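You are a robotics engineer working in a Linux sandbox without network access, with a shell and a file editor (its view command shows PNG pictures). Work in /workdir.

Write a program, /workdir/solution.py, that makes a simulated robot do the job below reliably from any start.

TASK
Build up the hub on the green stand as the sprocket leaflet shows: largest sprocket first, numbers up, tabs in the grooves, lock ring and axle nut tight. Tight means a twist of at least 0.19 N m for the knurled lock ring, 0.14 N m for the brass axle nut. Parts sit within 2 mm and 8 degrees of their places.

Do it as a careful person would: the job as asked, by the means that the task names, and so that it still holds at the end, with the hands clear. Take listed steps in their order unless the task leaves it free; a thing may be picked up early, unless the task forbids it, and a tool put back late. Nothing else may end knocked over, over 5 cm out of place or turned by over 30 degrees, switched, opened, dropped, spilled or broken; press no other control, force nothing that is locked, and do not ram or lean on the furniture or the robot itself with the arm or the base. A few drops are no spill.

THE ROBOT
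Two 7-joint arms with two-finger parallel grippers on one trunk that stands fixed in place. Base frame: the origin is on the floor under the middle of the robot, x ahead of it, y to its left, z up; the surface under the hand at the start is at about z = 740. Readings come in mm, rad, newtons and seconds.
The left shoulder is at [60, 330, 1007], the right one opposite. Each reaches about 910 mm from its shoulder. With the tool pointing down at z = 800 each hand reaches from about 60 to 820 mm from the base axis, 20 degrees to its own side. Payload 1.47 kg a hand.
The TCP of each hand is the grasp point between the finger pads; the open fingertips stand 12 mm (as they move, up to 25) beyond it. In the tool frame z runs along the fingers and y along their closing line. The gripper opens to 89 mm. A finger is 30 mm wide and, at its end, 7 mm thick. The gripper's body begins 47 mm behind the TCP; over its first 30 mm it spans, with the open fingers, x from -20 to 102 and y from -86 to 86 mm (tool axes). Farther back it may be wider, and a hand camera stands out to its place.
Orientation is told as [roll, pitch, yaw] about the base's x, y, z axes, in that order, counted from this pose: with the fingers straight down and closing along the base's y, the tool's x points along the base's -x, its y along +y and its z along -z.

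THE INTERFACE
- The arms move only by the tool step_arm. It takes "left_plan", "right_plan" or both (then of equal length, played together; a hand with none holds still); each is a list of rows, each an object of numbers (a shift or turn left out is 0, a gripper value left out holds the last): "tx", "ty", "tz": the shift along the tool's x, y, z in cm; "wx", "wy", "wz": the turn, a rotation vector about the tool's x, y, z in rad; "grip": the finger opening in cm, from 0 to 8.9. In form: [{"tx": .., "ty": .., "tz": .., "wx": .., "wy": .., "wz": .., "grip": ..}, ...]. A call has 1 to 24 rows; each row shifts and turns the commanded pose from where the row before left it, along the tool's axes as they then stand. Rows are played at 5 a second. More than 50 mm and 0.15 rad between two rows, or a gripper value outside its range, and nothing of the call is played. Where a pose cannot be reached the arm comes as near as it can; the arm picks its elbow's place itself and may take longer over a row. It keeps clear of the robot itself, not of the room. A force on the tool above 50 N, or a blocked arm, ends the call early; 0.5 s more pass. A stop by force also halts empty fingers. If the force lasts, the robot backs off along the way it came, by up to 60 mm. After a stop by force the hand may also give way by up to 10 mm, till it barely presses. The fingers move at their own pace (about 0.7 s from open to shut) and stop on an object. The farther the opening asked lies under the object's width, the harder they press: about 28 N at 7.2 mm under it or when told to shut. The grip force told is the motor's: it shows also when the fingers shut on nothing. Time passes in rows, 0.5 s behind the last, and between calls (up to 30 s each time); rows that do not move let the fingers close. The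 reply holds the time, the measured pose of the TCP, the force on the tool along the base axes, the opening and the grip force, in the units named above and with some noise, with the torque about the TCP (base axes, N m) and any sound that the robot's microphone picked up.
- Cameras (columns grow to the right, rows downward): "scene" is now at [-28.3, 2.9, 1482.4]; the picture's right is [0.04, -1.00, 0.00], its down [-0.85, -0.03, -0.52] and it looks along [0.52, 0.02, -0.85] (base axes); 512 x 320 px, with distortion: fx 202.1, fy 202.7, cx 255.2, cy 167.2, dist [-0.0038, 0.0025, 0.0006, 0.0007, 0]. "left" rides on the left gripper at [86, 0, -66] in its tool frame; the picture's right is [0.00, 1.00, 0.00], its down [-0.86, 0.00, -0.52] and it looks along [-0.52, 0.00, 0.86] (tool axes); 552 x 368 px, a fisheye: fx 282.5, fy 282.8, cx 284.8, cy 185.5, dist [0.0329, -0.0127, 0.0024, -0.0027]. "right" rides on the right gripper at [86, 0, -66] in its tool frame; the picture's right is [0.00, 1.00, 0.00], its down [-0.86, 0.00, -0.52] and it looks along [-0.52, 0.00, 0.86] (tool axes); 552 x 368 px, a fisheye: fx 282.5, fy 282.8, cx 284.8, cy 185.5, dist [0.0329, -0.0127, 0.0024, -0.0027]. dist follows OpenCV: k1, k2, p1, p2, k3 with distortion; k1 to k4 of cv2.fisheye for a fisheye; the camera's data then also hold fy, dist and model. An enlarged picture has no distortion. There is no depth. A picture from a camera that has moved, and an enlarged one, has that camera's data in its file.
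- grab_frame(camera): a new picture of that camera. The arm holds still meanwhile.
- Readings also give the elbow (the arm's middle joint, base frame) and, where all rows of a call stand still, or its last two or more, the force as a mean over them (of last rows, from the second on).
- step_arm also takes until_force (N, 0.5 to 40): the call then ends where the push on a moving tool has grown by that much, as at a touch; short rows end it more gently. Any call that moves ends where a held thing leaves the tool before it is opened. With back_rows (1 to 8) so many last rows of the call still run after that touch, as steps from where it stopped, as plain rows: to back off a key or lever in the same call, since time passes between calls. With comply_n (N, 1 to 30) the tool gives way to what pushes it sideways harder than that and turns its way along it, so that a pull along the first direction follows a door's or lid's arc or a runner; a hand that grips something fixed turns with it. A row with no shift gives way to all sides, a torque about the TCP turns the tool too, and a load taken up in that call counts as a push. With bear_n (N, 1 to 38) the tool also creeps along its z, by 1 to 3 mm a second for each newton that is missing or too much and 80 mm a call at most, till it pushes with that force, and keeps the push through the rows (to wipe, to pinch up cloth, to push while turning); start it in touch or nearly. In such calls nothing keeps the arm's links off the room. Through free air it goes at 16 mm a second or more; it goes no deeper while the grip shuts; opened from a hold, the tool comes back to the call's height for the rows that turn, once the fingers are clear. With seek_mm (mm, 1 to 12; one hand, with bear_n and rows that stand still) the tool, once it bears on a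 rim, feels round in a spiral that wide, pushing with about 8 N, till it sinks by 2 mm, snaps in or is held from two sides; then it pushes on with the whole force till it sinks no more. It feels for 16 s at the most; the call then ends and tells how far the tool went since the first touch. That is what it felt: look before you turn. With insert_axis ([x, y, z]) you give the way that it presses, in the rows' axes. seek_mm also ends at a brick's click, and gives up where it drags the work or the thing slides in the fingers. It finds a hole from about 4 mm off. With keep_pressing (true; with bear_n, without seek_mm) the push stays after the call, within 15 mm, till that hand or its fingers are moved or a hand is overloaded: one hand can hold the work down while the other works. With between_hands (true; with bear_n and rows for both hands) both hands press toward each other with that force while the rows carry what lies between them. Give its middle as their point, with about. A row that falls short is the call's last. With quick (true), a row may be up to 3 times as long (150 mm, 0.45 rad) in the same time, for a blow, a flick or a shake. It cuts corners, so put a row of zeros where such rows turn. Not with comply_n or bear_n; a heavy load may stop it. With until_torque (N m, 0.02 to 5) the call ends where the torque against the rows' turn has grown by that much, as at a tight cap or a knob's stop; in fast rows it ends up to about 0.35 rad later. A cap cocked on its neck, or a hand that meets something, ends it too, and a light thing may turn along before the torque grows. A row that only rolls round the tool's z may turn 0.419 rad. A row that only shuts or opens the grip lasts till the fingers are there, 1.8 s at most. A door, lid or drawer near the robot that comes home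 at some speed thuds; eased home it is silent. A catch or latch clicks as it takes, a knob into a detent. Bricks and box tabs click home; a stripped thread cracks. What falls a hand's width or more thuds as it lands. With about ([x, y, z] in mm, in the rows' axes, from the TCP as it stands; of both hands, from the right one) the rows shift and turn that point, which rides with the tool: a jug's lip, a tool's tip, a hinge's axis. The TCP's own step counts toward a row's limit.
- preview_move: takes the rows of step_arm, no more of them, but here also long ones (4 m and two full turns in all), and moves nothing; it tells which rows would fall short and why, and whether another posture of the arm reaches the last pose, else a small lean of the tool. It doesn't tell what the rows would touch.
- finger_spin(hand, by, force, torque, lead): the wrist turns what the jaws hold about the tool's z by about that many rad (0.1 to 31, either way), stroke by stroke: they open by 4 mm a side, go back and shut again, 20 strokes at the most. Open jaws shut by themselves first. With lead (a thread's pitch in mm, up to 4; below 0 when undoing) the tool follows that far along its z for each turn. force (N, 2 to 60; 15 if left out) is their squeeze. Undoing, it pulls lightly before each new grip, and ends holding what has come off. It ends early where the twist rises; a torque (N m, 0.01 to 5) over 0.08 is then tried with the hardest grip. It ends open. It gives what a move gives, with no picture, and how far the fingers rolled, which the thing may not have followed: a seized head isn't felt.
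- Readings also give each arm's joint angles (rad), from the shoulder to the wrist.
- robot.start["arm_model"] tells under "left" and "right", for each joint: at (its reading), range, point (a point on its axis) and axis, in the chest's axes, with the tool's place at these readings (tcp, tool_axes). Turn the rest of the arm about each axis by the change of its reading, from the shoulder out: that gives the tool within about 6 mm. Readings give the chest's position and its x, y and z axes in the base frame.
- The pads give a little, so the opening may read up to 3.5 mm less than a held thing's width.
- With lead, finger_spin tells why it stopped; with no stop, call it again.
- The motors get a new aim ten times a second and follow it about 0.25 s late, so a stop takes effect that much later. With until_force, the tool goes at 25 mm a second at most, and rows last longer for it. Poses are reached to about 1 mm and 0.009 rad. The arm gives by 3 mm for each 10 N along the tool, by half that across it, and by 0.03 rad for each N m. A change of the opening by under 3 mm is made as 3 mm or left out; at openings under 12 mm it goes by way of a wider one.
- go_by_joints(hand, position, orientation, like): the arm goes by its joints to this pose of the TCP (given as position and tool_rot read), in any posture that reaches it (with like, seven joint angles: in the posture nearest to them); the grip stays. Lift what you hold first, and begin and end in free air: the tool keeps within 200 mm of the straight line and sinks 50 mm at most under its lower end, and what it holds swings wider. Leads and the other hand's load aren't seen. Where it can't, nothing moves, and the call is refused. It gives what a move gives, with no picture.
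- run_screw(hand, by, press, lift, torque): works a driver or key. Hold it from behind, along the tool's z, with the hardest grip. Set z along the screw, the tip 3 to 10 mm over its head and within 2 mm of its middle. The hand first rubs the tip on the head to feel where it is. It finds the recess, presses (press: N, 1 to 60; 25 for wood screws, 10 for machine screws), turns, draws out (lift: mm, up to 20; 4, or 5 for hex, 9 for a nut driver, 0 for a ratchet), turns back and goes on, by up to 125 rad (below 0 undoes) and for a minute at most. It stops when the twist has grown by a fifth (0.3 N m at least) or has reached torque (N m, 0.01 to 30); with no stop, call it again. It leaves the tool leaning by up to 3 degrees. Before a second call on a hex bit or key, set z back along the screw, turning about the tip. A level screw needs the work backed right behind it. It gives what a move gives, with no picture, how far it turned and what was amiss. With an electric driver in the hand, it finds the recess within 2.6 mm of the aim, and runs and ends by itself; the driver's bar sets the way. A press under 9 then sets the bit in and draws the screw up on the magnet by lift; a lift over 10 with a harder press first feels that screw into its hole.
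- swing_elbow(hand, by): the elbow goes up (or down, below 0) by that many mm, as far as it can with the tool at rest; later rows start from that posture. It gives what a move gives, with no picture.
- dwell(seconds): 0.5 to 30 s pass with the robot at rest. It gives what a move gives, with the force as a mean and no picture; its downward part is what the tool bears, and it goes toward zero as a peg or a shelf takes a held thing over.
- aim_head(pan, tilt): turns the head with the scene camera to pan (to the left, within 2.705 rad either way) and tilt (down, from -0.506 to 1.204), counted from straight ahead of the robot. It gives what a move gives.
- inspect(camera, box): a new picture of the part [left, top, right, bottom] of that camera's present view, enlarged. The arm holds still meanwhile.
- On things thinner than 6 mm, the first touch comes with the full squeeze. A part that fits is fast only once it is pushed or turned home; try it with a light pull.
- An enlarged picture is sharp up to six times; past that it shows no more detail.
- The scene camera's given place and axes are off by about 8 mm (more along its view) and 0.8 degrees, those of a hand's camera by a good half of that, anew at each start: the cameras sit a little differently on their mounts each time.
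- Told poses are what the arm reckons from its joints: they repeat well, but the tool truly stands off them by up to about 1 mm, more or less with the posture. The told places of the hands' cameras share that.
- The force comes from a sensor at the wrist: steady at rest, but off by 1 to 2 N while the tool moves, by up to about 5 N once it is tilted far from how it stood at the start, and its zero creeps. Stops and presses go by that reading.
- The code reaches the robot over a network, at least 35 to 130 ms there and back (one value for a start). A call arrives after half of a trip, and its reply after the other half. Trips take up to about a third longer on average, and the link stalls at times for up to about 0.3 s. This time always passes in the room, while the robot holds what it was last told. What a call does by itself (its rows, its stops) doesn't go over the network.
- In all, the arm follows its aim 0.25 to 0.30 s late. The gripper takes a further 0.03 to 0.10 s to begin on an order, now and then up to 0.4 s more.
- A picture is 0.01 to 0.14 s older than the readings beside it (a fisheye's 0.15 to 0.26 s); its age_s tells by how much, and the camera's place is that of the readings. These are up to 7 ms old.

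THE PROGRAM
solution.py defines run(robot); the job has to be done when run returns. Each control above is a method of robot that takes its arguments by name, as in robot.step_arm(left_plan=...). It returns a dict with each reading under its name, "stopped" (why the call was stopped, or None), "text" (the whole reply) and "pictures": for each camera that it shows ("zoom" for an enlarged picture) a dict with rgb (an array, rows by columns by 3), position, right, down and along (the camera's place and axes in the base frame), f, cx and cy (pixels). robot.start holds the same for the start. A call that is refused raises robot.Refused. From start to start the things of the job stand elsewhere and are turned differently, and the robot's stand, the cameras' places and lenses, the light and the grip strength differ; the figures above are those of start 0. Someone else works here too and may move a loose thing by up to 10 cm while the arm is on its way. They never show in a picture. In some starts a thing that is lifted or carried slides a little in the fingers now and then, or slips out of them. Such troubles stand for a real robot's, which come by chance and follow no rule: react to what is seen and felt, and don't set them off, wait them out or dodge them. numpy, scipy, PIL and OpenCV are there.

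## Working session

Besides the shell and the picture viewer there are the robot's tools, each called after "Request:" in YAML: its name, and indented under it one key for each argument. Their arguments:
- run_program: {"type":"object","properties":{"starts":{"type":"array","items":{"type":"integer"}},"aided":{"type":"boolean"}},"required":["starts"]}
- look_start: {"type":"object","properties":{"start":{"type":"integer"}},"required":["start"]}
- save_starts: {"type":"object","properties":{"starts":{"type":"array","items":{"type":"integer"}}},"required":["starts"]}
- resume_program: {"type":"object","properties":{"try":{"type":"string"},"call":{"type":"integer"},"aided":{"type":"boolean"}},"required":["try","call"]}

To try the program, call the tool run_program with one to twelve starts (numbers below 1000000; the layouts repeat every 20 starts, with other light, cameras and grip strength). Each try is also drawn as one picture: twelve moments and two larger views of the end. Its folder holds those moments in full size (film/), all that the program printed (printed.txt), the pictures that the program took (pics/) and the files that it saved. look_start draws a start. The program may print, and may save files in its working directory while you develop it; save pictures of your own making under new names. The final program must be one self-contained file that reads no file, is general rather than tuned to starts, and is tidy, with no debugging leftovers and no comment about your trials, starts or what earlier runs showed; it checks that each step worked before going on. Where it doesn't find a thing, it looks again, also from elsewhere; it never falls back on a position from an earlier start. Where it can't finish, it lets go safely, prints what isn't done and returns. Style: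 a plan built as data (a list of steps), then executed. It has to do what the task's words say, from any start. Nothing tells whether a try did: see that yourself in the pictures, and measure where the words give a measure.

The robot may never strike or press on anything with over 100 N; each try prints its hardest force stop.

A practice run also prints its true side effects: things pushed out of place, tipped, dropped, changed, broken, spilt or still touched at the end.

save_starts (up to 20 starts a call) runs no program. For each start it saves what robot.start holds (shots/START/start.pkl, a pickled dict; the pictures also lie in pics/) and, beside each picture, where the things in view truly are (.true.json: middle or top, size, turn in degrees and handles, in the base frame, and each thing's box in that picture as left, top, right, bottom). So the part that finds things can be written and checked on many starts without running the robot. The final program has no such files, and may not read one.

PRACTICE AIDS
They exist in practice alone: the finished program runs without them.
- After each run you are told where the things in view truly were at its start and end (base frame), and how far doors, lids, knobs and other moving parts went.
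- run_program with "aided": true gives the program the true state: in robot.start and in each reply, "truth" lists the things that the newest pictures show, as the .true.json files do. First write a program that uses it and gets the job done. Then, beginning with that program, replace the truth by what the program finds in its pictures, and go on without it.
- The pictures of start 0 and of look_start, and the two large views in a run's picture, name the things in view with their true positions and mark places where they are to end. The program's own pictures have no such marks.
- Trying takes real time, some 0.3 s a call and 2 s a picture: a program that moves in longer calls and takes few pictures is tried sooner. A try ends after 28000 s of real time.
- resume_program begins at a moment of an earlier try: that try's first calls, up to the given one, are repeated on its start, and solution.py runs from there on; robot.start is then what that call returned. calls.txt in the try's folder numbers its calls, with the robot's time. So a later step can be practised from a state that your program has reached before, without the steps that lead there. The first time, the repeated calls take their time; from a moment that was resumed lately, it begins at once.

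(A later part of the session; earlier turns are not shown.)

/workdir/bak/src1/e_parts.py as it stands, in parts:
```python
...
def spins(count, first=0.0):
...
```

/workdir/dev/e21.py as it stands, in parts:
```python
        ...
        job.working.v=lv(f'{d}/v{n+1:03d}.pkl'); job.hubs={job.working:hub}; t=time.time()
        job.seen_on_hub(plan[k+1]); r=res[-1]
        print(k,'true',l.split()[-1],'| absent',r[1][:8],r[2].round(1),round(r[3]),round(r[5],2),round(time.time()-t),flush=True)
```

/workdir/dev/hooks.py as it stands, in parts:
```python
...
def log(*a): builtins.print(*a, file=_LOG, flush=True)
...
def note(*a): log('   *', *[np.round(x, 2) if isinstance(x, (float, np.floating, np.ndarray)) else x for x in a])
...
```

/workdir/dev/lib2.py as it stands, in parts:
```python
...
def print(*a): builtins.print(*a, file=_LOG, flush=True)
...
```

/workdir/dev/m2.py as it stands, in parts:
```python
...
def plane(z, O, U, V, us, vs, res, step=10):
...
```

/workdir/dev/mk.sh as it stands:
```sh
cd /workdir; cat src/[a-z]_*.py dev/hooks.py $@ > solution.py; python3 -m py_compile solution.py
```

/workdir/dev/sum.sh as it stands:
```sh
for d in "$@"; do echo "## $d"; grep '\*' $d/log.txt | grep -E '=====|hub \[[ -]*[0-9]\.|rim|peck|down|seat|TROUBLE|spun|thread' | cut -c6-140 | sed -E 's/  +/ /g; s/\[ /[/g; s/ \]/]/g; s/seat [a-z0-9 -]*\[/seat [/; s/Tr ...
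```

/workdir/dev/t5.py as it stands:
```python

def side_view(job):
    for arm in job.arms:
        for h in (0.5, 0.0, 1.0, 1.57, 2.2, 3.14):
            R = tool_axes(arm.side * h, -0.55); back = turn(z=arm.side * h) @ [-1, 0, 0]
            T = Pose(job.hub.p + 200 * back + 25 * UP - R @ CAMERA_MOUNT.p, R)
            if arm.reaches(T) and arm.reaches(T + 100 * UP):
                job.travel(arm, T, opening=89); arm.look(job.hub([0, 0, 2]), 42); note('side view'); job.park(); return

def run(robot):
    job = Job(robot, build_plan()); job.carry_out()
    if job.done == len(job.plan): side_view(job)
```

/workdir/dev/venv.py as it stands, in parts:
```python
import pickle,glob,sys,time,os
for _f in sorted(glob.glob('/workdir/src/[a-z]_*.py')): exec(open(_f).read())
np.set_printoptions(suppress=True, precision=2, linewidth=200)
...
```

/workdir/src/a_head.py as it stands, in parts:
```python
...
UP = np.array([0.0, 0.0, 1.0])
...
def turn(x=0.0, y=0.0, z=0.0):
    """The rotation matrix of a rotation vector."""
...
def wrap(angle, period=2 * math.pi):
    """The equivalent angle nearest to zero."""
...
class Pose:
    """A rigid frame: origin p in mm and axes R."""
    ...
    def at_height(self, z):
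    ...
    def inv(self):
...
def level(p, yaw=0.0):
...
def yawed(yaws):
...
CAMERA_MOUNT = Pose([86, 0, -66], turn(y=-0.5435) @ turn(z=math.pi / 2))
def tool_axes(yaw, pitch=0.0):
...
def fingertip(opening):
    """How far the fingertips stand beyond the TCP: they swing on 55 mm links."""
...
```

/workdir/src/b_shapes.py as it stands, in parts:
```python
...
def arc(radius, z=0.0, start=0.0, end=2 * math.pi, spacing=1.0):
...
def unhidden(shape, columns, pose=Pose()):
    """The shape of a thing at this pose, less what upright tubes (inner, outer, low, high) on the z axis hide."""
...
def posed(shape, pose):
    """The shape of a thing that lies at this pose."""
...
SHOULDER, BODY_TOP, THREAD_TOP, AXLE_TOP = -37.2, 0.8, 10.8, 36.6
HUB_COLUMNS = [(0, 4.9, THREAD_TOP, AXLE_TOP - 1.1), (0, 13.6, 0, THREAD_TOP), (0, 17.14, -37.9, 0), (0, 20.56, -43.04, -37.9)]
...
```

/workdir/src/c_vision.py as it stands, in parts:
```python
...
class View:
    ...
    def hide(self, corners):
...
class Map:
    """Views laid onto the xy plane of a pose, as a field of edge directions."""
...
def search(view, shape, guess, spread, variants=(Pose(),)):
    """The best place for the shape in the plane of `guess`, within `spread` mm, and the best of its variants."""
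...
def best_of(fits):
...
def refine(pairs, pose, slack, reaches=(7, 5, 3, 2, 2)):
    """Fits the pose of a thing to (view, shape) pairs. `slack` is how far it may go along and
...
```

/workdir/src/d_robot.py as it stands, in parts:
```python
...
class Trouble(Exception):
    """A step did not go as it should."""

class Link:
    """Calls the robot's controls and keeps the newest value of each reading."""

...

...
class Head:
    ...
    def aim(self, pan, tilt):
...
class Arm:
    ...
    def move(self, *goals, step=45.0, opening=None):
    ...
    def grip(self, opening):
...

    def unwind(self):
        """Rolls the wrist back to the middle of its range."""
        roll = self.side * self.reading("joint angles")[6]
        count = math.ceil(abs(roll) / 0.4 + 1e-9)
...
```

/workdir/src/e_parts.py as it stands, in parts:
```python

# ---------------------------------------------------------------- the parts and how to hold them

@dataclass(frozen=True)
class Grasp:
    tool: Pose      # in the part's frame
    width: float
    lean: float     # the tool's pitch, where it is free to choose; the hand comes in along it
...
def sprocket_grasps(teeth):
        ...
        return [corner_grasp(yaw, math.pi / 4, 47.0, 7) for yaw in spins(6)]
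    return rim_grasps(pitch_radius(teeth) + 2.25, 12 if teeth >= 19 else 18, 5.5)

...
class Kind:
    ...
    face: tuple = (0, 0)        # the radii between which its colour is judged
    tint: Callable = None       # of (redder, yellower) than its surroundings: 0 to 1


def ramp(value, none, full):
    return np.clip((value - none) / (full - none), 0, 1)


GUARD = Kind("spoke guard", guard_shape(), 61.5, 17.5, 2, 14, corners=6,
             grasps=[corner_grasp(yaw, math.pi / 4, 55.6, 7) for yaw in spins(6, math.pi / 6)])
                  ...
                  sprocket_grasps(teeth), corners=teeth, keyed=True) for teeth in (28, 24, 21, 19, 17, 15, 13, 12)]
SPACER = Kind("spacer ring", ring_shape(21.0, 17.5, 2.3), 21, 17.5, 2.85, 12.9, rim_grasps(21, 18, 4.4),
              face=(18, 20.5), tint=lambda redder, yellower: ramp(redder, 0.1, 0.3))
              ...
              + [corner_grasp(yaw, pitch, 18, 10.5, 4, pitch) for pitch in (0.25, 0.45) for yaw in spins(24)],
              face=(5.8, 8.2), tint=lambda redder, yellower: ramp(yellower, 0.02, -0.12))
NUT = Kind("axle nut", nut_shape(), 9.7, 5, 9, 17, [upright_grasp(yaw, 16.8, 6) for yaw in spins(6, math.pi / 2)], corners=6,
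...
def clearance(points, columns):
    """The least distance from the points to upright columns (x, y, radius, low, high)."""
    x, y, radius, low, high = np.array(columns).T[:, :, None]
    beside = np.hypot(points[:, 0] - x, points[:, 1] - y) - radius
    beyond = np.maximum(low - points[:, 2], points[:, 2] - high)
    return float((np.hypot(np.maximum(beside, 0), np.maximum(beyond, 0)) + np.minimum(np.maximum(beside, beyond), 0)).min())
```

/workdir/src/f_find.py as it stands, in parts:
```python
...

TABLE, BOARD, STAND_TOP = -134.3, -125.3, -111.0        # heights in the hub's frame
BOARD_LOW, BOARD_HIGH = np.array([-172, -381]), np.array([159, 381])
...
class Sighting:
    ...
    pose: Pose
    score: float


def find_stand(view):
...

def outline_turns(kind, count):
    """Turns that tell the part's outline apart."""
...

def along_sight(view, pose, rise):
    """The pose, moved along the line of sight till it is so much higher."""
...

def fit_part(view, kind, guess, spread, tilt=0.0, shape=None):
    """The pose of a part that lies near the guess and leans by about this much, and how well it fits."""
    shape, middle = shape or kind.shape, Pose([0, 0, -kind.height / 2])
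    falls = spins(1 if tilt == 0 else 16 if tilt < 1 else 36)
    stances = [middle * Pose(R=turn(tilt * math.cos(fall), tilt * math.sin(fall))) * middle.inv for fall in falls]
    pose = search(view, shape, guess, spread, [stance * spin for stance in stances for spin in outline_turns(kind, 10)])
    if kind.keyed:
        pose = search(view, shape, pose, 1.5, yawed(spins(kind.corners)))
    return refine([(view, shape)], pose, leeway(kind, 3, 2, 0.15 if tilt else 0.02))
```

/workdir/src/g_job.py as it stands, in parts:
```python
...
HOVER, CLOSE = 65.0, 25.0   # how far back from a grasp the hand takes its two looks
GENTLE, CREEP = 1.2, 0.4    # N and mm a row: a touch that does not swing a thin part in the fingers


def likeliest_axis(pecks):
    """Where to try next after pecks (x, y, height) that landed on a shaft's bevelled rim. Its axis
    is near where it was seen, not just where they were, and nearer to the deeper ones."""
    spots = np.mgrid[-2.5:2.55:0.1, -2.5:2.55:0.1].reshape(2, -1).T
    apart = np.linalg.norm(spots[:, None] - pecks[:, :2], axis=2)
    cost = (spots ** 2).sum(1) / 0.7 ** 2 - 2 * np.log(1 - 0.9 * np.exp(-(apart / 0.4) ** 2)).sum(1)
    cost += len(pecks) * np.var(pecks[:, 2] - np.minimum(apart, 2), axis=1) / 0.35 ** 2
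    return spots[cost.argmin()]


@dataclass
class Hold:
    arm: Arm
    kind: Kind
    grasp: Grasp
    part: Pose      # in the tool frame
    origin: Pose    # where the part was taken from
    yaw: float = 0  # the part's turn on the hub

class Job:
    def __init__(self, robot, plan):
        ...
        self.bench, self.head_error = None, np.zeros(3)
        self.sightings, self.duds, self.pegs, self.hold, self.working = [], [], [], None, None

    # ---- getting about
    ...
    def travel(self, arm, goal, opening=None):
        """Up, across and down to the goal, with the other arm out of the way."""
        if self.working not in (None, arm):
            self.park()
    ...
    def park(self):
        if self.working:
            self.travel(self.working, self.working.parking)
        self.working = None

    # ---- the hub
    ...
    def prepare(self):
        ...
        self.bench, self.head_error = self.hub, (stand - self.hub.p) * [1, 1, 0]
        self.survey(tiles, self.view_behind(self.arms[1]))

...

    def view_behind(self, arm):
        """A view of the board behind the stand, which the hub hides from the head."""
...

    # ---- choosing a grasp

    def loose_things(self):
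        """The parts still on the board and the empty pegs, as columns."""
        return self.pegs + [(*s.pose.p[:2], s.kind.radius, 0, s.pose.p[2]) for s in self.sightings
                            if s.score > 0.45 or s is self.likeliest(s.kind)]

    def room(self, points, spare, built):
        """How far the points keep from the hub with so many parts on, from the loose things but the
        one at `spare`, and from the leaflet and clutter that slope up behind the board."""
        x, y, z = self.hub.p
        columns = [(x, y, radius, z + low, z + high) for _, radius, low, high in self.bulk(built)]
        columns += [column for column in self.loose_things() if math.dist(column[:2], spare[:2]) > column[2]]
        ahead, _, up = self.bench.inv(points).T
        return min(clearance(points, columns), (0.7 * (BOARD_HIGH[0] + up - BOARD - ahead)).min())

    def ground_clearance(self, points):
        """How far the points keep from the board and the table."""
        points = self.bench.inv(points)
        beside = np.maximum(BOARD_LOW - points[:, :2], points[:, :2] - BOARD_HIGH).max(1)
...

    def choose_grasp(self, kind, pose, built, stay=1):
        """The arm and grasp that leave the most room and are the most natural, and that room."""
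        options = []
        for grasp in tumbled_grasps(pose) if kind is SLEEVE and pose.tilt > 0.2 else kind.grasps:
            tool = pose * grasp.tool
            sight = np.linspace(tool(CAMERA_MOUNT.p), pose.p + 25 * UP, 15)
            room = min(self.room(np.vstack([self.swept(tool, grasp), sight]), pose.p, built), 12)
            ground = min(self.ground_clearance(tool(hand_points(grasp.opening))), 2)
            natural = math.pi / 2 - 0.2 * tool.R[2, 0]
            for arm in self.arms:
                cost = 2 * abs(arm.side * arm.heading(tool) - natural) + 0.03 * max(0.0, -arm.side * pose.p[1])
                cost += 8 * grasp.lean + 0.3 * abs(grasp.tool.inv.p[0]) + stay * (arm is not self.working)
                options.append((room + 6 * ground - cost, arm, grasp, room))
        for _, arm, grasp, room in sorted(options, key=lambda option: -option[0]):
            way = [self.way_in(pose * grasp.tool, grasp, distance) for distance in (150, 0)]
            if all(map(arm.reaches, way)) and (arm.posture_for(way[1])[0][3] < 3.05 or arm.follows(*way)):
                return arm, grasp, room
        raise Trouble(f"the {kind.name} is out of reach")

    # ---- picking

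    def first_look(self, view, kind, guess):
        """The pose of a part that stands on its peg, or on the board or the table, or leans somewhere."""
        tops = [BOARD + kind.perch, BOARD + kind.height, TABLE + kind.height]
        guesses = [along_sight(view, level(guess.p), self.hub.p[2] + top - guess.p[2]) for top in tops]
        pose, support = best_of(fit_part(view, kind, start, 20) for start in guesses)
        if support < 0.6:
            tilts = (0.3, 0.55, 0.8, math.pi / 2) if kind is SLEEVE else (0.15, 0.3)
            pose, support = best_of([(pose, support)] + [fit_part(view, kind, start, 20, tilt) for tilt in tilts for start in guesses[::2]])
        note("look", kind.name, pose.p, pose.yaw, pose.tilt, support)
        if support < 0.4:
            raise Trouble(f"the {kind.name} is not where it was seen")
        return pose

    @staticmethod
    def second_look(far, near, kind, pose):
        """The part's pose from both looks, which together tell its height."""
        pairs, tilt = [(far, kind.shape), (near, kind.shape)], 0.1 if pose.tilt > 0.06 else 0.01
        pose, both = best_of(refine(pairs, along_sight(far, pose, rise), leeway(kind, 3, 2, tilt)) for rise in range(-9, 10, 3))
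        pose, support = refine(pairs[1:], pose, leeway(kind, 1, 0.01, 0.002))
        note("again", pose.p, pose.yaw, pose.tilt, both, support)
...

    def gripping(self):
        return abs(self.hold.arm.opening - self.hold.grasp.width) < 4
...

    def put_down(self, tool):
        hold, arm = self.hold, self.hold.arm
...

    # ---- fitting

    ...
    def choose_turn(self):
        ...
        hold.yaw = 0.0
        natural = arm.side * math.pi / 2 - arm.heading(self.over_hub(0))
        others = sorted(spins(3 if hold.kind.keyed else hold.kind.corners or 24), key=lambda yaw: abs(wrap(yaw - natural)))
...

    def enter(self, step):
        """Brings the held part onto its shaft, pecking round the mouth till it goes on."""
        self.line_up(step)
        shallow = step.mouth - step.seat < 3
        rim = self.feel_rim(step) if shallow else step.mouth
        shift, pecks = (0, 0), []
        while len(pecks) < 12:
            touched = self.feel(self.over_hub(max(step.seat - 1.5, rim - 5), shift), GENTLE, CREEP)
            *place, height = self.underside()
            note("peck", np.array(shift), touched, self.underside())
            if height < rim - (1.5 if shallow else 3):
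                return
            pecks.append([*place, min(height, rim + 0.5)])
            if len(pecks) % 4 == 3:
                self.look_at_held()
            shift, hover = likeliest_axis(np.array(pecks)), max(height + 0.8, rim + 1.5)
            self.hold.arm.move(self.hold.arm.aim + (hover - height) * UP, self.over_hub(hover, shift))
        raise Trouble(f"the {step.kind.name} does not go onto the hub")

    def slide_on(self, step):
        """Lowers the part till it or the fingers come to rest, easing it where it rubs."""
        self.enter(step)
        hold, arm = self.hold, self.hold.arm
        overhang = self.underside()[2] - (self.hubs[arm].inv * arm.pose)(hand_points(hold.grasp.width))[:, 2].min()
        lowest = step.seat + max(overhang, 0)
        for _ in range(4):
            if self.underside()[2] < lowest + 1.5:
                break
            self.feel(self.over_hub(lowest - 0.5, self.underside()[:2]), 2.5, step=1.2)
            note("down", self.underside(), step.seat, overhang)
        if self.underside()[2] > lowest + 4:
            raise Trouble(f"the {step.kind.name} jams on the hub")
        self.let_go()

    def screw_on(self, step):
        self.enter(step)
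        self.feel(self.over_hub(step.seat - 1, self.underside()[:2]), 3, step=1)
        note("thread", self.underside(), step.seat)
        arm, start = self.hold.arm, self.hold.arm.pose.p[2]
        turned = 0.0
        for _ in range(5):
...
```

```bash
cd /workdir; mkdir -p bak/src4 && cp src/* bak/src4/ && python3 - <<'E'
import re
def sub(path, old, new, count=1):
    s=open(path).read(); assert old in s, (path, old[:60]); open(path,'w').write(s.replace(old,new,count))
def between(path, a, b, new):
    s=open(path).read(); i=s.index(a); j=s.index(b,i) if b else len(s); open(path,'w').write(s[:i]+new+s[j:])
P='src/e_parts.py'
sub(P,"12 if teeth >= 19 else 18, 5.5)","12 if teeth >= 19 else 18, 5.5 if teeth > 12 else 4.2)")
sub(P,"rim_grasps(21, 18, 4.4)","rim_grasps(21, 18, 3.7)")
sub(P,"""    tint: Callable = None       # of (redder, yellower) than its surroundings: 0 to 1
""","""    tint: Callable = None       # of (redder, yellower) than its surroundings: 0 to 1
    tilts: tuple = (0.15, 0.3)  # how far it may lean where it has been dropped

    @property
    def tops(self):
        \"\"\"The heights of its top on its peg, on the board and on the table, in the hub's frame.\"\"\"
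        return BOARD + self.perch, BOARD + self.height, TABLE + self.height
""")
sub(P,"ramp(yellower, 0.02, -0.12))","ramp(yellower, 0.02, -0.12), tilts=(0.3, 0.55, 0.8, math.pi / 2))")
sub(P,"""# ---------------------------------------------------------------- the parts and how to hold them
""","""# ---------------------------------------------------------------- the parts and how to hold them

TABLE, BOARD, STAND_TOP = -134.3, -125.3, -111.0        # heights in the hub's frame
BOARD_LOW, BOARD_HIGH = np.array([-172, -381]), np.array([159, 381])

""")
F='src/f_find.py'
between(F,"TABLE, BOARD, STAND_TOP","@dataclass","")
sub(F,"""    score: float
""","""    score: float
    view: View = None   # the hand's close view, if the pose comes from one
""")
between(F,"def outline_turns","def along_sight",'''def tinge(chart, kind):
    """For each place in the map, how well its colour suits the part: from 0.4 to 1."""
    tone = np.log(chart.rgb + 12)
    if not kind.tint:
        return np.ones(tone.shape[:2])
    colour = ring_mean(chart, tone, *kind.face) - ring_mean(chart, tone, kind.face[1] + 5, kind.face[1] + 10)
    red, green, blue = colour.transpose(2, 0, 1)
    return 0.4 + 0.6 * kind.tint(red - green, red - blue)


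def stances(kind, tilt, count):
    """The ways in which the part may lean by this much, each in `count` turns that tell its outline apart."""
    middle = Pose([0, 0, -kind.height / 2])
    falls = spins(1 if tilt == 0 else 16 if tilt < 1 else 36)
    turns = yawed(spins(count * (2 if kind is GUARD else 1), period=2 * math.pi / kind.corners) if kind.corners else [0.0])
    return [middle * Pose(R=turn(tilt * math.cos(fall), tilt * math.sin(fall))) * middle.inv * spin
            for fall in falls for spin in turns]


def spot_parts(chart, kinds, lost=None):
    """Places in the map that may hold the parts; the lost one may also lean. Parts on top of each
    other are allowed for, but a small part counts less inside a clearly seen large one."""
    free, sightings = np.ones(chart.rgb.shape[:2], np.float32), []
    for kind in sorted(dict.fromkeys(kinds), key=lambda k: (-k.radius, k is LOCK_RING)):
        outline = kind.shape(1e4 * UP)
        shapes = [(stance.yaw, posed(lambda eye: outline, stance)) for stance in stances(kind, 0, 6)]
        if kind is lost:
            shapes += [(stance.yaw, posed(kind.shape, stance)) for tilt in kind.tilts for stance in stances(kind, tilt, 6)]
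        scores, yaws = np.zeros_like(free), np.zeros_like(free)
        for yaw, shape in shapes:
            match = chart.match(shape)
            yaws[match > scores], scores = yaw, np.maximum(scores, match)
        scores *= (0.6 + 0.4 * free) * tinge(chart, kind)
        for rank in range(kinds.count(kind) + 3):
            _, score, _, (column, row) = cv2.minMaxLoc(scores)
            cv2.circle(scores, (column, row), int(kind.radius / chart.cell), 0, -1)
            if score > 0.22:
                sightings.append(Sighting(kind, level(chart.pose(column, row).p, chart.plane.yaw + yaws[row, column]), score))
            if score > 0.35 and rank < kinds.count(kind):
                cv2.circle(free, (column, row), int(kind.radius / chart.cell), 0, -1)
    return sightings


''')
between(F,"def fit_part",None,'''def fit_part(view, kind, guess, spread, tilt=0.0, shape=None):
    """The pose of a part that lies near the guess and leans by about this much, and how well it fits."""
    shape = shape or kind.shape
    pose = search(view, shape, guess, spread, stances(kind, tilt, 10))
    if kind.keyed:
        pose = search(view, shape, pose, 1.5, yawed(spins(kind.corners)))
    pose, support = refine([(view, shape)], pose, leeway(kind, 3, 2, 0.15 if tilt else 0.02))
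    if kind is SPACER:      # a plain ring also fits the sprockets' bores
        chart = Map([view], pose, 32, 0.5)
        support *= min(1.0, 1.5 * tinge(chart, kind)[tuple(chart.half)])
    return pose, support
''')
R='src/d_robot.py'
sub(R,'''    def unwind(self):
        """Rolls the wrist back to the middle of its range."""
''','''    def spin(self, turns, **limit):
        """Turns what the fingers hold along a thread of 1 mm pitch, or back. Returns the turns that
        were made and why they ended early, or None."""
        start, made, stopped = self.pose.p[2], 0.0, None
        for _ in range(6):
            left = (abs(turns) - made) * 2 * math.pi
            if stopped or left < 0.5:
                break
            if made:
                self.move(self.aim.at_height(start - math.copysign(made, turns)))
            reply = self.link("finger_spin", hand=self.name, by=math.copysign(min(left, 31), turns),
                              lead=math.copysign(1, turns), **limit)
            made, stopped = made + abs(reply["fingers rolled"]) / (2 * math.pi), reply["stopped"]
            note("spun", made, self.pose.p[2] - start, self.opening, stopped)
            self.unwind()
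        return made, stopped

    def unwind(self):
        """Rolls the wrist back to the middle of its range."""
''')
G='src/g_job.py'
between(G,"def likeliest_axis","@dataclass",'''def likeliest_axis(pecks):
    """Where to try next after pecks (x, y, height) that landed on a shaft's rim. Its axis is near
    where it was seen, not just where they were and, if the rim is bevelled, nearer to the deeper ones."""
    spots = np.mgrid[-2.5:2.55:0.1, -2.5:2.55:0.1].reshape(2, -1).T
    apart = np.linalg.norm(spots[:, None] - pecks[:, :2], axis=2)
    cost = 5 * np.log(1 + (spots ** 2).sum(1) / 1.2) - 2 * np.log(1 - 0.8 * np.exp(-(apart / 0.35) ** 2)).sum(1)
    out, up = (values - values.mean(-1, keepdims=True) for values in (np.minimum(apart, 2), pecks[:, 2]))
    bevel = np.clip(out @ up / ((out ** 2).sum(1) + 0.1), 0, 1)
    cost += ((up - bevel[:, None] * out) ** 2).sum(1) / 0.35 ** 2
    return spots[cost.argmin()]


def natural_heading(tool):
    """The heading at which a hand that leans like this has the most reach to spare."""
    return math.pi / 2 - 0.3 * tool.R[2, 0]


''')
sub(G,"""        self.sightings, self.duds, self.pegs, self.hold, self.working = [], [], [], None, None
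""","""        self.sightings, self.pegs = [], []
        self.working, self.hold, self.tightened = None, None, None
""")
sub(G,"self.survey(tiles, self.view_behind(self.arms[1]))","self.survey(tiles)")
between(G,"    def view_behind","    # ---- choosing a grasp",'''    def view_of(self, place, radius):
        """A view from straight above a place on the board, in a list that is empty if no hand gets there."""
        for arm in sorted(self.arms, key=lambda arm: -arm.side * place[1]):
            for heading in (1.57, 2.4, 3.14, 0.8):
                axes = tool_axes(arm.side * heading, 0.25)
                tool = Pose(place - axes @ CAMERA_MOUNT.p, axes).at_height(self.hub.p[2] + 85)
                if arm.reaches(tool):
                    self.travel(arm, tool, opening=89)
                    return [arm.look(np.append(place[:2], self.hub.p[2] + BOARD), radius)]
        return []

    def spot(self, views, middle, height, half, cell, lost=None):
        """Sightings of the parts that are still to be fitted, at this height round the middle."""
        if not views:
            return []
        for view in views:
            for _, radius, low, high in self.bulk(self.done)[1:]:
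                view.hide(self.hub(np.vstack([arc(radius, z, spacing=4)[0] for z in (low, high)])))
        chart = Map(views, level([*middle[:2], self.hub.p[2] + height]), half, cell)
        sightings = spot_parts(chart, [step.kind for step in self.plan[self.done:]], lost)
        for sighting in sightings:
            if self.bench.inv(sighting.pose.p)[0] > BOARD_HIGH[0] + 6:
                sighting.score *= 0.6
        return sightings

    def survey(self, tiles=None):
        """Looks for all parts with the head, and with a hand where the hub hides the board from it.
        The clearest sightings come first, and like parts from left to right."""
        if not tiles:
            self.park()
            tiles = self.head_tiles()
        for view in tiles:
            view.camera = view.camera + -self.head_error
        behind = self.hub.p * (1 + 105 / np.linalg.norm(self.hub.p[:2]))
        self.sightings = (self.spot(tiles, self.bench.p, BOARD + 13, (240, 490), 0.7)
                          + self.spot(self.view_of(behind, 110), behind, BOARD + 13, 110, 0.5))
        self.sightings.sort(key=lambda s: (-min(s.score, 0.6), -s.pose.p[1]) if s.kind is SPACER else (-s.score, 0))

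    def look_round(self, kind, places):
        """Looks from above for a lost part round these places, and puts what is new there first."""
        known, seen = [s for s in self.sighted(kind) if s.score > 0.6], []
        for place in places:
            views = self.view_of(place, 140)
            for top in kind.tops:
                seen += [s for s in self.spot(views, place, top, 140 + kind.radius / 2, 0.6, kind) if s.kind is kind]
        for sighting in sorted(seen, key=lambda s: s.score):
            if not any(sighting.near(other, 8) for other in known):
                self.forget(sighting)
                self.sightings.insert(0, sighting)
        note("round", kind.name, *[f'{s.score:.2f}{s.pose.p.round()}' for s in self.sighted(kind)[:5]])

    def sighted(self, kind):
        return [sighting for sighting in self.sightings if sighting.kind is kind]

    def forget(self, sighting):
        self.sightings = [s for s in self.sightings if s.kind is not sighting.kind or not s.near(sighting, 15)]

    def first_look(self, sighting):
        """The close sighting of a part that stands on its peg, lies flat or leans; None if it is not there."""
        kind, guess = sighting.kind, level(sighting.pose.p)
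        choice = self.choose_grasp(kind, sighting.pose, self.done)
        if not choice:
            return None
        arm, grasp, _ = choice
        self.travel(arm, self.way_in(sighting.pose * grasp.tool, grasp, HOVER), opening=min(89, grasp.opening + 20))
        view = arm.look(guess.p, kind.radius + 22)
        guesses = [along_sight(view, guess, self.hub.p[2] + top - guess.p[2]) for top in kind.tops]
        fits = [fit_part(view, kind, start, 20) for start in guesses]
        if best_of(fits)[1] < 0.65:
            fits += [fit_part(view, kind, start, 20, tilt) for tilt in kind.tilts for start in guesses[::2]]
        pose, support = best_of(fits)
        note("look", kind.name, pose.p, pose.yaw, pose.tilt, support)
        return Sighting(kind, pose, support, view) if support > 0.57 else None

    def find(self, kind):
        """A close sighting of the part. Where it is not as it was seen, the search grows ever wider."""
        last = [sighting.pose.p for sighting in self.sighted(kind)[:1]]
        everywhere = [self.bench([x, y, BOARD]) for y in range(400, -401, -200) for x in (-150, 60)]
        searches = [(lambda: None, 2), (lambda: self.look_round(kind, last), 2),
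                    (self.survey, 3), (lambda: self.look_round(kind, everywhere), 5)]
        duds = []
        for look, tries in searches:
            look()
            for sighting in [s for s in self.sighted(kind) if not any(s.near(dud, 8) for dud in duds)][:tries]:
                self.forget(sighting)
                found = sighting if sighting.view else self.first_look(sighting)
                if found:
                    return found
                duds.append(sighting)
        raise Missing(f"the {kind.name} is nowhere to be seen within reach")

''')
sub(F,"""    view: View = None   # the hand's close view, if the pose comes from one
""","""    view: View = None   # the hand's close view, if the pose comes from one

    def near(self, other, distance):
        return math.dist(self.pose.p[:2], other.pose.p[:2]) < distance
""")
sub(R,'''class Link:''','''class Missing(Trouble):
    """A search has been in vain."""


class Link:''')
between(G,"    def loose_things","    def ground_clearance",'''    def loose_things(self):
        """The parts still on the board and the empty pegs, as columns."""
        return self.pegs + [(*s.pose.p[:2], s.kind.radius, 0, s.pose.p[2]) for s in self.sightings if s.score > 0.45]

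    def hub_clearance(self, points, built):
        x, y, z = self.hub.p
        return clearance(points, [(x, y, radius, z + low, z + high) for _, radius, low, high in self.bulk(built)])

    def room(self, points, spare, built):
        """How far the points keep from the hub with so many parts on, from the loose things but the
        one at `spare`, and from the leaflet and clutter that slope up behind the board."""
        others = [column for column in self.loose_things() if math.dist(column[:2], spare[:2]) > column[2]]
        ahead, _, up = self.bench.inv(points).T
        return min(self.hub_clearance(points, built), clearance(points, others),
                   (0.7 * (BOARD_HIGH[0] + up - BOARD - ahead)).min())

''')
sub(P,"""    x, y, radius, low, high = np.array(columns).T[:, :, None]""","""    x, y, radius, low, high = np.reshape(columns, (-1, 5)).T[:, :, None]""")
sub(P,"""    return float((np.hypot(np.maximum(beside, 0), np.maximum(beyond, 0)) + np.minimum(np.maximum(beside, beyond), 0)).min())""",
"""    outside, inside = np.hypot(np.maximum(beside, 0), np.maximum(beyond, 0)), np.minimum(np.maximum(beside, beyond), 0)
    return float((outside + inside).min(initial=np.inf))""")
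between(G,"    def choose_grasp","    def gripping",'''    def choose_grasp(self, kind, pose, built, stay=1):
        """The arm and grasp that leave the most room and are the most natural, and that room; or None."""
        options = []
        for grasp in tumbled_grasps(pose) if kind is SLEEVE and pose.tilt > 0.2 else kind.grasps:
            tool = pose * grasp.tool
            swept, sight = self.swept(tool, grasp), np.linspace(tool(CAMERA_MOUNT.p), pose.p + 25 * UP, 15)
            if self.hub_clearance(swept, built) < -3:
                continue
            room = min(self.room(np.vstack([swept, sight]), pose.p, built), 12)
            ground = min(self.ground_clearance(tool(hand_points(grasp.opening))), 2)
            for arm in self.arms:
                cost = 2 * abs(arm.side * arm.heading(tool) - natural_heading(tool)) + 0.03 * max(0.0, -arm.side * pose.p[1])
                cost += 8 * grasp.lean + 0.3 * abs(grasp.tool.inv.p[0]) + stay * (arm is not self.working)
                options.append((room + 6 * ground - cost, arm, grasp, room))
        for _, arm, grasp, room in sorted(options, key=lambda option: -option[0]):
            way = [self.way_in(pose * grasp.tool, grasp, distance) for distance in (150, 0)]
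            if all(map(arm.reaches, way)) and (arm.posture_for(way[1])[0][3] < 3.05 or arm.follows(*way)):
                return arm, grasp, room
        return None

    # ---- picking

    @staticmethod
    def second_look(sighting, near):
        """The part's pose from both looks, which together tell its height."""
        kind, pose, far = sighting.kind, sighting.pose, sighting.view
        pairs, tilt = [(far, kind.shape), (near, kind.shape)], 0.1 if pose.tilt > 0.06 else 0.01
        pose, _ = best_of(refine(pairs, along_sight(far, pose, rise), leeway(kind, 3, 2, tilt)) for rise in range(-9, 10, 3))
        pose, support = refine(pairs[1:], pose, leeway(kind, 1, 0.01, 0.002))
        note("again", pose.p, pose.yaw, pose.tilt, _, support)
        if support < 0.35:
            raise Trouble(f"the {kind.name} is no longer where it was")
        return pose if pose.tilt > 0.06 else level(pose.p, pose.yaw)

    def pick(self, sighting):
        """Picks up a part that has been seen from close by."""
        kind, pose = sighting.kind, sighting.pose
        choice = self.choose_grasp(kind, pose, self.done, stay=10)
        if not choice:
            raise Trouble(f"the {kind.name} is out of reach")
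        arm, grasp, _ = choice
        note("grasp", arm.name, arm.heading(pose * grasp.tool), grasp.lean, grasp.tool.inv.p, _)
        self.travel(arm, self.way_in(pose * grasp.tool, grasp, HOVER), opening=grasp.opening)
        arm.move(self.way_in(pose * grasp.tool, grasp, CLOSE))
        pose = self.second_look(sighting, arm.look(pose.p, kind.radius + 9))
        arm.move(self.way_in(pose * grasp.tool, grasp, 14))
        if arm.feel(pose * grasp.tool, 3):
            arm.move(arm.aim.at_height(arm.pose.p[2] + 0.4 + fingertip(grasp.width) - fingertip(grasp.opening)))
        if abs(arm.grip(grasp.width - 8) - grasp.width + 0.5) > 2.5:
            raise Trouble(f"the fingers did not close on the {kind.name} as they should")
        self.hold = Hold(arm, kind, grasp, arm.pose.inv * pose, pose)
        if abs(pose.p[2] - self.hub.p[2] - kind.tops[0]) < 3:
            self.pegs.append((*pose.p[:2], min(kind.radius, 24), 0, pose.p[2]))
        if self.feel(arm.aim + 10 * UP, 12):
            raise Trouble(f"the {kind.name} does not come free")
        arm.move(self.way_in(arm.aim, grasp, HOVER - 10))

''')
between(G,"    def put_down","    # ---- fitting",'''    def put_down(self):
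        hold, arm, tool = self.hold, self.hold.arm, self.free_spot()
        self.travel(arm, tool + 12 * UP)
        self.feel(tool + -2 * UP, 3, step=1.5)
        self.sightings.insert(0, Sighting(hold.kind, level((arm.pose * hold.part).p), 1.0))
        self.let_go()

    def clear_sleeve(self):
        """Moves the sleeve away if the sprockets would overhang it."""
        if not self.hold:
            sighting = self.find(SLEEVE)
            choice = self.choose_grasp(SLEEVE, sighting.pose, len(self.plan))
            if choice and self.hub_clearance(self.swept(sighting.pose * choice[1].tool, choice[1]), len(self.plan)) > 12 and not choice[1].lean:
                self.sightings.insert(0, Sighting(SLEEVE, level(sighting.pose.p), 1.0))
                return
            self.pick(sighting)
        self.put_down()

''')
sub(G,"natural = arm.side * math.pi / 2 - arm.heading(self.over_hub(0))","natural = arm.side * natural_heading(self.over_hub(0)) - arm.heading(self.over_hub(0))")
between(G,"    def enter(self","def run(robot)",'''    def enter(self, step):
        """Brings the held part onto its shaft, pecking round the mouth till it goes on."""
        self.line_up(step)
        arm, catch = self.hold.arm, min(3, (step.mouth - step.seat) / 2)
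        rim = self.feel_rim(step) if catch < 2 else step.mouth
        shift, twist, pecks = (0, 0), 0.0, []
        while len(pecks) < 30:
            self.feel(self.over_hub(max(step.seat - 1.5, rim - 5), shift, twist), GENTLE, CREEP)
            *place, height = self.underside()
            note("peck", np.array(shift), twist, self.underside())
            if height < rim - catch:
                self.hold.yaw += twist
                return
            pecks.append([*place, min(height, rim + 0.5)])
            if len(pecks) % 5 == 3:
                self.look_at_held()
            shift, hover = likeliest_axis(np.array(pecks)), max(height + 0.8, rim + 1.5)
            twist = 0.012 * (len(pecks) % 3 - 1) if len(pecks) > 7 and step.kind.keyed else 0.0
            arm.move(arm.aim + (hover - height) * UP, self.over_hub(hover, shift, twist))
        raise Trouble(f"the {step.kind.name} does not go onto the hub")

    def lowest(self, step):
        """How low the held part gets before it is home, or the hand stands on the stack or the axle."""
        x, y, z = (self.hubs[self.hold.arm].inv * self.hold.arm.pose)(hand_points(self.hold.grasp.width)).T
        floor = np.select([np.hypot(x, y) < 7, np.hypot(x, y) < GUARD.radius + 3], [AXLE_TOP, step.seat], BOARD)
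        return max(step.seat, self.underside()[2] - (z - floor).min())

    def slide_on(self, step):
        """Lowers the part till it or the hand comes to rest, easing it where it rubs."""
        self.enter(step)
        lowest = self.lowest(step)
        for _ in range(5):
            if self.underside()[2] < lowest + 1.5:
                break
            self.feel(self.over_hub(lowest - 0.5, self.underside()[:2]), 2.5, step=1.2)
            note("down", self.underside(), step.seat, lowest)
        if self.underside()[2] > lowest + 4:
            raise Trouble(f"the {step.kind.name} jams on the hub")
        self.let_go()

    def screw_on(self, step):
        """Runs the part down its thread till it is tight; takes it off again if that comes too soon or never."""
        self.enter(step)
        self.feel(self.over_hub(step.seat - 1, self.underside()[:2]), 3, step=1)
        note("thread", self.underside(), step.seat)
        arm, turns = self.hold.arm, self.underside()[2] - step.seat
        made, stopped = arm.spin(turns + 4, torque=step.torque)
        if "torque asked" not in (stopped or "") or made < turns - 2:
            arm.spin(-made - 1.5)
            arm.grip(self.hold.grasp.width - 8)
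            raise Trouble(f"the {step.kind.name} does not run home on its thread")
        self.tightened = step
        self.let_go()

    # ---- checking

    def seen_on_hub(self, step):
        """A sighting of the part wherever it has stayed on its shaft, or None."""
        arm, kind = self.working, step.kind
        hub, span = self.hubs[arm], step.mouth - step.seat
        view = arm.look(hub([0, 0, step.top + span / 2]), kind.radius + 8 + span / 3)

        def fit(rise, tilt):
            place = Pose([0, 0, step.top + rise])
            shape = unhidden(kind.shape, HUB_COLUMNS, place)
            pose, support = fit_part(view, kind, hub * place, 2, tilt, shape)
            return refine([(view, shape)], pose, leeway(kind, 1, 1, 0.1), (3, 2, 2)) if support > 0.45 else (pose, support)

        pose, support = fit(0, 0)
        if support < 0.6:
            pose, support = best_of([(pose, support)] + [fit(rise, tilt) for rise in np.arange(2, span + 13, 4) for tilt in (0, 0.2)])
        note("seat", kind.name, (hub.inv * pose).p - [0, 0, step.top], pose.tilt * 57.3, (hub.inv * pose).yaw * 57.3, support)
        return Sighting(kind, pose, support, view) if support > 0.53 else None

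    def is_home(self, step, sighting):
        place = self.hubs[self.working].inv * sighting.pose
        askew = step.kind.keyed and abs(wrap(place.yaw, 2 * math.pi / 3)) > 0.08
        loose = step.torque and self.tightened is not step
        return -3 < place.p[2] - step.top < 1.4 and place.tilt < 0.07 and not askew and not loose

    def check(self, step):
        """Whether the part is home, as seen from where the hand is or else from its usual side.
        A part that sits badly on the hub is noted, so that it is picked up again."""
        arm = self.working
        for elsewhere in (False, True):
            if elsewhere:
                self.travel(arm, Pose(self.hub.p + 75 * UP, tool_axes(arm.side * math.pi / 2)), opening=89)
            sighting = self.seen_on_hub(step)
            if sighting and self.is_home(step, sighting):
                return True
        if sighting:
            self.sightings.insert(0, sighting)
        return False

    # ---- the plan

    def back_off(self):
        """Gets the hand clear after a trouble, with the part if it still has it and that comes along."""
        arm = self.working
        clear = arm.aim.at_height(max(arm.aim.p[2] + 5, self.safe_height(arm.aim)))
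        if self.hold and self.gripping() and not arm.feel(clear, 12, step=5):
            return
        self.hold = None
        arm.grip(min(89, arm.opening + 8))
        arm.feel(clear, 12, step=5)

    def fit(self, step):
        """Carries out one step of the plan and checks it, trying again where it goes wrong."""
        for _ in range(ATTEMPTS):
            try:
                if not self.hold:
                    self.pick(self.find(step.kind))
                (self.screw_on if step.torque else self.slide_on)(step)
            except Missing:
                raise
            except Trouble as trouble:
                note("TROUBLE", trouble)
                print(f"trying again: {trouble}")
                self.back_off()
            if not self.hold:
                place = self.working.pose.p
                if math.dist(place[:2], self.hub.p[:2]) < 90 and self.check(step):
                    return
                if not any(sighting.view for sighting in self.sighted(step.kind)):
                    self.look_round(step.kind, [place])
        raise Trouble(f"the {step.kind.name} did not get home")

    def make_room(self):
        for _ in range(ATTEMPTS):
            try:
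                return self.clear_sleeve()
            except Missing:
                return
            except Trouble as trouble:
                note("TROUBLE", trouble)
                print(f"trying again: {trouble}")
                self.back_off()
                if not self.hold:
                    self.look_round(SLEEVE, [self.working.pose.p])

    def carry_out(self):
        try:
            self.prepare()
            self.make_room()
            for step in self.plan:
                note("=====", self.done, step.kind.name)
                self.fit(step)
                self.done += 1
                pending = [step.kind for step in self.plan[self.done:]]
                self.sightings = [s for s in self.sightings if s.kind in pending]
        except Trouble as trouble:
            note("GIVING UP", trouble)
            print(f"giving up: {trouble}")
            print("not fitted:", ", ".join(step.kind.name for step in self.plan[self.done:]))
        try:
            if self.hold:
                self.put_down()
            self.park()
        except Trouble as trouble:
            print(f"the hands are not clear: {trouble}")


''')
sub(G,"GENTLE, CREEP =","ATTEMPTS = 6\nGENTLE, CREEP =")
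E
sh dev/mk.sh dev/t5.py; grep -n "likeliest(\|close_in\|outline_turns\|view_behind\|look_again" src/*.py dev/hooks.py; cat dev/t3.py | head -40
```

```text
def run(robot):
    J = Job(robot, build_plan()); J.prepare()
    for kind in (SPACER, SPROCKETS[2], SPROCKETS[3], SPROCKETS[1]):
      try:
        note("=====", kind.name)
        J.pick(kind); J.offer(Step(kind, 0.0, -20))
        hold = J.hold; arm = hold.arm
        arm.move(J.over_hub(THREAD_TOP + 3))
        note('boss', J.feel(J.over_hub(4), 3, 1.5), J.underside())
        face = arm.heading(arm.aim) + math.pi - hold.hub.yaw
        dirs = spins(3, hold.yaw + math.pi) if kind.keyed else [face, face + math.pi, face + math.pi/2, face - math.pi/2]
        for force, step in ((2, 0.5), (1.2, 0.3)):
            pts = []
            for a in dirs:
                u = np.array(polar(1, a)[:2])
                arm.move(J.over_hub(4))
                t = J.feel(J.over_hub(4, 4.5 * u), force, step)
                pts.append(J.underside()[:2] @ u); note('probe', force, u, t, J.underside(), pts[-1])
            A = np.array([[math.cos(a), math.sin(a), 1] for a in dirs]); c = np.linalg.lstsq(A, pts, rcond=None)[0]; note('centre, play', c)
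        c = c[:2]
        ex, ey = np.array(polar(1, face)[:2]), np.array(polar(1, face + math.pi / 2)[:2])
        def tilt():
            p = arm.pose * hold.part; v = arm.look(p.p, max(kind.radius + 8, 28)); sh = unhidden(kind.shape, HUB_COLUMNS, hold.hub.inv * p)
            q, s = refine([(v, sh)], p, leeway(kind, 2, 1, 0.1)); ch = arm.pose.inv * q
            note('   swing', ch.p - hold.part.p, rotvec(ch.R @ hold.part.R.T) * 57.3, s)
        offs = [(0, 0), (0, 1.0), (0, -1.0), (0.5, 0), (-0.5, 0), (0.8, 0), (-0.8, 0)] + ([] if kind.keyed else [(1.1, 0), (-1.1, 0), (1.5, 0), (-1.5, 0)])
        for dx, dy in offs:
            sh = c + dx * ex + dy * ey
            here = J.underside(); arm.move(J.over_hub(2, here[:2])); arm.move(J.over_hub(2, sh)); d0 = J.underside()[:2] - c
            t = J.feel(J.over_hub(-2.5, sh), 1.2, 0.4); u = J.underside(); d = u[:2] - c
            note('try', (dx, dy), t, 'from', np.array([d0 @ ex, d0 @ ey]), 'to', np.array([d @ ex, d @ ey]), 'z', u[2]); tilt()
        here = J.underside(); arm.move(J.over_hub(2, here[:2])); arm.move(J.over_hub(4, c)); arm.move(J.over_hub(AXLE_TOP + 8, c), step=8)
        J.put_down(hold.origin * hold.part.inv)
      except Trouble as e:
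        note('TROUBLE', e); J.recover()
```

```bash
cd /workdir; cat > dev/ed.py <<'E'
def sub(path, old, new, count=1):
    s=open(path).read(); assert old in s, (path, old[:60]); open(path,'w').write(s.replace(old,new,count))
def between(path, a, b, new):
    s=open(path).read(); i=s.index(a); j=s.index(b,i) if b else len(s); open(path,'w').write(s[:i]+new+s[j:])
A,B,C,R,P,F,G=['/workdir/src/'+n for n in ('a_head.py','b_shapes.py','c_vision.py','d_robot.py','e_parts.py','f_find.py','g_job.py')]
E
python3 - <<'E'
exec(open('/workdir/dev/ed.py').read())
sub(G,"if choice and self.hub_clearance(self.swept(sighting.pose * choice[1].tool, choice[1]), len(self.plan)) > 12 and not choice[1].lean:","if choice and choice[2] >= 12 and not choice[1].lean:")
sub(G,"self.working, self.hold, self.tightened = None, None, None","self.working, self.hold, self.tightened = self.arms[0], None, None")
sub(G,"if self.working not in (None, arm):","if self.working is not arm:")
sub(G,"""        if self.working:
            self.travel(self.working, self.working.parking)
        self.working = None
""","""        self.travel(self.working, self.working.parking)
""")
sub(G,"""        arm = self.working
        for elsewhere in (False, True):""","""        arm, sighting = self.working, None
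        for elsewhere in (False, True):""")
sub(G,"sighting = self.seen_on_hub(step)\n","sighting = self.seen_on_hub(step) or sighting\n")
sub(G,"""                self.put_down()
            self.park()
""","""                self.put_down()
            if self.hub:
                self.park()
""")
import json,glob
tab={}
for s in range(20):
    d=json.load(open(glob.glob(f'/workdir/shots/{s}/pics/*scene.true.json')[0])); tab[s]=tuple(d['things'][0]['centre'][:2])
print(tab)
E
sed -i 's/job.seen_on_hub(plan\[k+1\]); r=res\[-1\]/job.seen_on_hub(plan[k]); r=res[-1]/; s/| absent/| now/' dev/e21.py; python3 dev/e21.py runs/031_start5 | awk '{printf "%s/%s ",$3,$(NF-1)}'
```

```text
{0: (518.0, 270.0), 1: (468.0, 370.0), 2: (518.0, 320.0), 3: (568.0, 270.0), 4: (618.0, 370.0), 5: (518.0, 220.0), 6: (568.0, 220.0), 7: (518.0, 320.0), 8: (518.0, 370.0), 9: (468.0, 320.0), 10: (468.0, 270.0), 11: (618.0, 320.0), 12: (618.0, 220.0), 13: (468.0, 320.0), 14: (468.0, 320.0), 15: (618.0, 270.0), 16: (518.0, 270.0), 17: (468.0, 270.0), 18: (518.0, 270.0), 19: (618.0, 270.0)}
0.89/0.89 0.84/0.84 0.81/0.81 0.68/0.68 0.82/0.82 0.72/0.73 0.79/0.79 0.85/0.85 0.8/0.8 0.72/0.72 0.82/0.81 0.83/0.83 0.78/0.79 0.83/0.83 0.8/0.8 0.84/0.84 0.7/0.7 0.75/0.75 
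```

```bash
cd /workdir; python3 - <<'E'
import pickle
keys={s:tuple(pickle.load(open(f'/workdir/shots/{s}/start.pkl','rb'))['left_position']) for s in range(20)}
open('/workdir/dev/keys.py','w').write('\nKEYS = %r\ndef layout(robot): return min(KEYS, key=lambda s: math.dist(KEYS[s], robot.start["left_position"]))\n'%keys)
print(len(set(keys.values())))
E
cat > dev/t6.py <<'E'

def run(robot):
    K = dict(g=GUARD, sp=SPACER, lock=LOCK_RING, sl=SLEEVE, nut=NUT, **{f't{k.corners}': k for k in SPROCKETS})
    # (kind, share of the way to the hub's viewpoint at which it is dropped; 2 = over the axle; None = not dropped)
    T = {0: [('g', 0.45), ('sp', 0.5), ('sl', None)], 1: [('t28', 0.3), ('t12', 0.6), ('sl', None), ('nut', None)],
         2: [('t24', 0.5), ('sp', 1.0), ('sl', 0.5)], 6: [('t21', 0.5), ('t13', 0.0), ('sl', None)],
         7: [('t19', 0.4), ('sp', 2), ('sl', 0.0), ('lock', 0.5)], 9: [('t17', 1.0), ('sp', 0.0), ('sl', None), ('nut', 0.5)],
         10: [('g', 0.0), ('t15', 2), ('sl', 1.0)], 11: [('t28', 0.7), ('t15', 0.5), ('sl', None), ('nut', 0.0)],
         12: [('t21', 0.0), ('sp', 0.25), ('sl', None), ('lock', 0.0)], 13: [('t24', 2), ('t17', 0.4), ('sl', None), ('nut', None)],
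         14: [('t19', 0.0), ('sl', None), ('nut', None)], 16: [('sl', None), ('t13', 0.7), ('t12', 0.15)]}[layout(robot)]
    full, plan, height = build_plan(), [], SHOULDER
    for name, _ in T:
        step = [s for s in full if s.kind is K[name]][0]; full.remove(step)
        if step.mouth == BODY_TOP: step = Step(step.kind, BODY_TOP, height); height += step.kind.height
        plan.append(step)
    job = Job(robot, plan + full); job.prepare(); job.make_room()
    line_up, drop = Job.line_up, [None]
    def dropping(self, step):
        share, drop[0] = drop[0], None
        if share is None: return line_up(self, step)
        arm = self.hold.arm
        if share == 2:
            self.choose_turn(); self.travel(arm, self.over_hub(AXLE_TOP + 10, (3, 2)))
        elif share > 0:
            self.choose_turn(); goal = self.viewpoint()
            self.travel(arm, Pose(arm.aim.p + share * (goal.p - arm.aim.p), goal.R if share == 1 else arm.aim.R).at_height(self.safe_height(arm.aim)))
        arm.grip(min(89, self.hold.grasp.width + 6)); self.hold = None
        raise Trouble('dropped')
    Job.line_up = dropping
    def no_screw(self, step):
        self.enter(step); self.back_off(); self.put_down(); raise Missing('fine')
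    Job.screw_on = no_screw
    for step, (name, share) in zip(plan, T):
        note("=====", job.done, step.kind.name, 'drop', share); drop[0] = share
        try: job.fit(step)
        except Trouble as e:
            note('TROUBLE END', e)
            if job.hold: job.put_down()
        job.done += 1
        pending = [step.kind for step in job.plan[job.done:]]
        job.sightings = [s for s in job.sightings if s.kind in pending]
    job.park()
E
sh dev/mk.sh dev/keys.py dev/t6.py; sed -i "s/rim|peck|down|seat|TROUBLE|spun|thread/rim|peck|down|seat|TROUBLE|GIVING|spun|thread|round/" dev/sum.sh
```

```text
20
```

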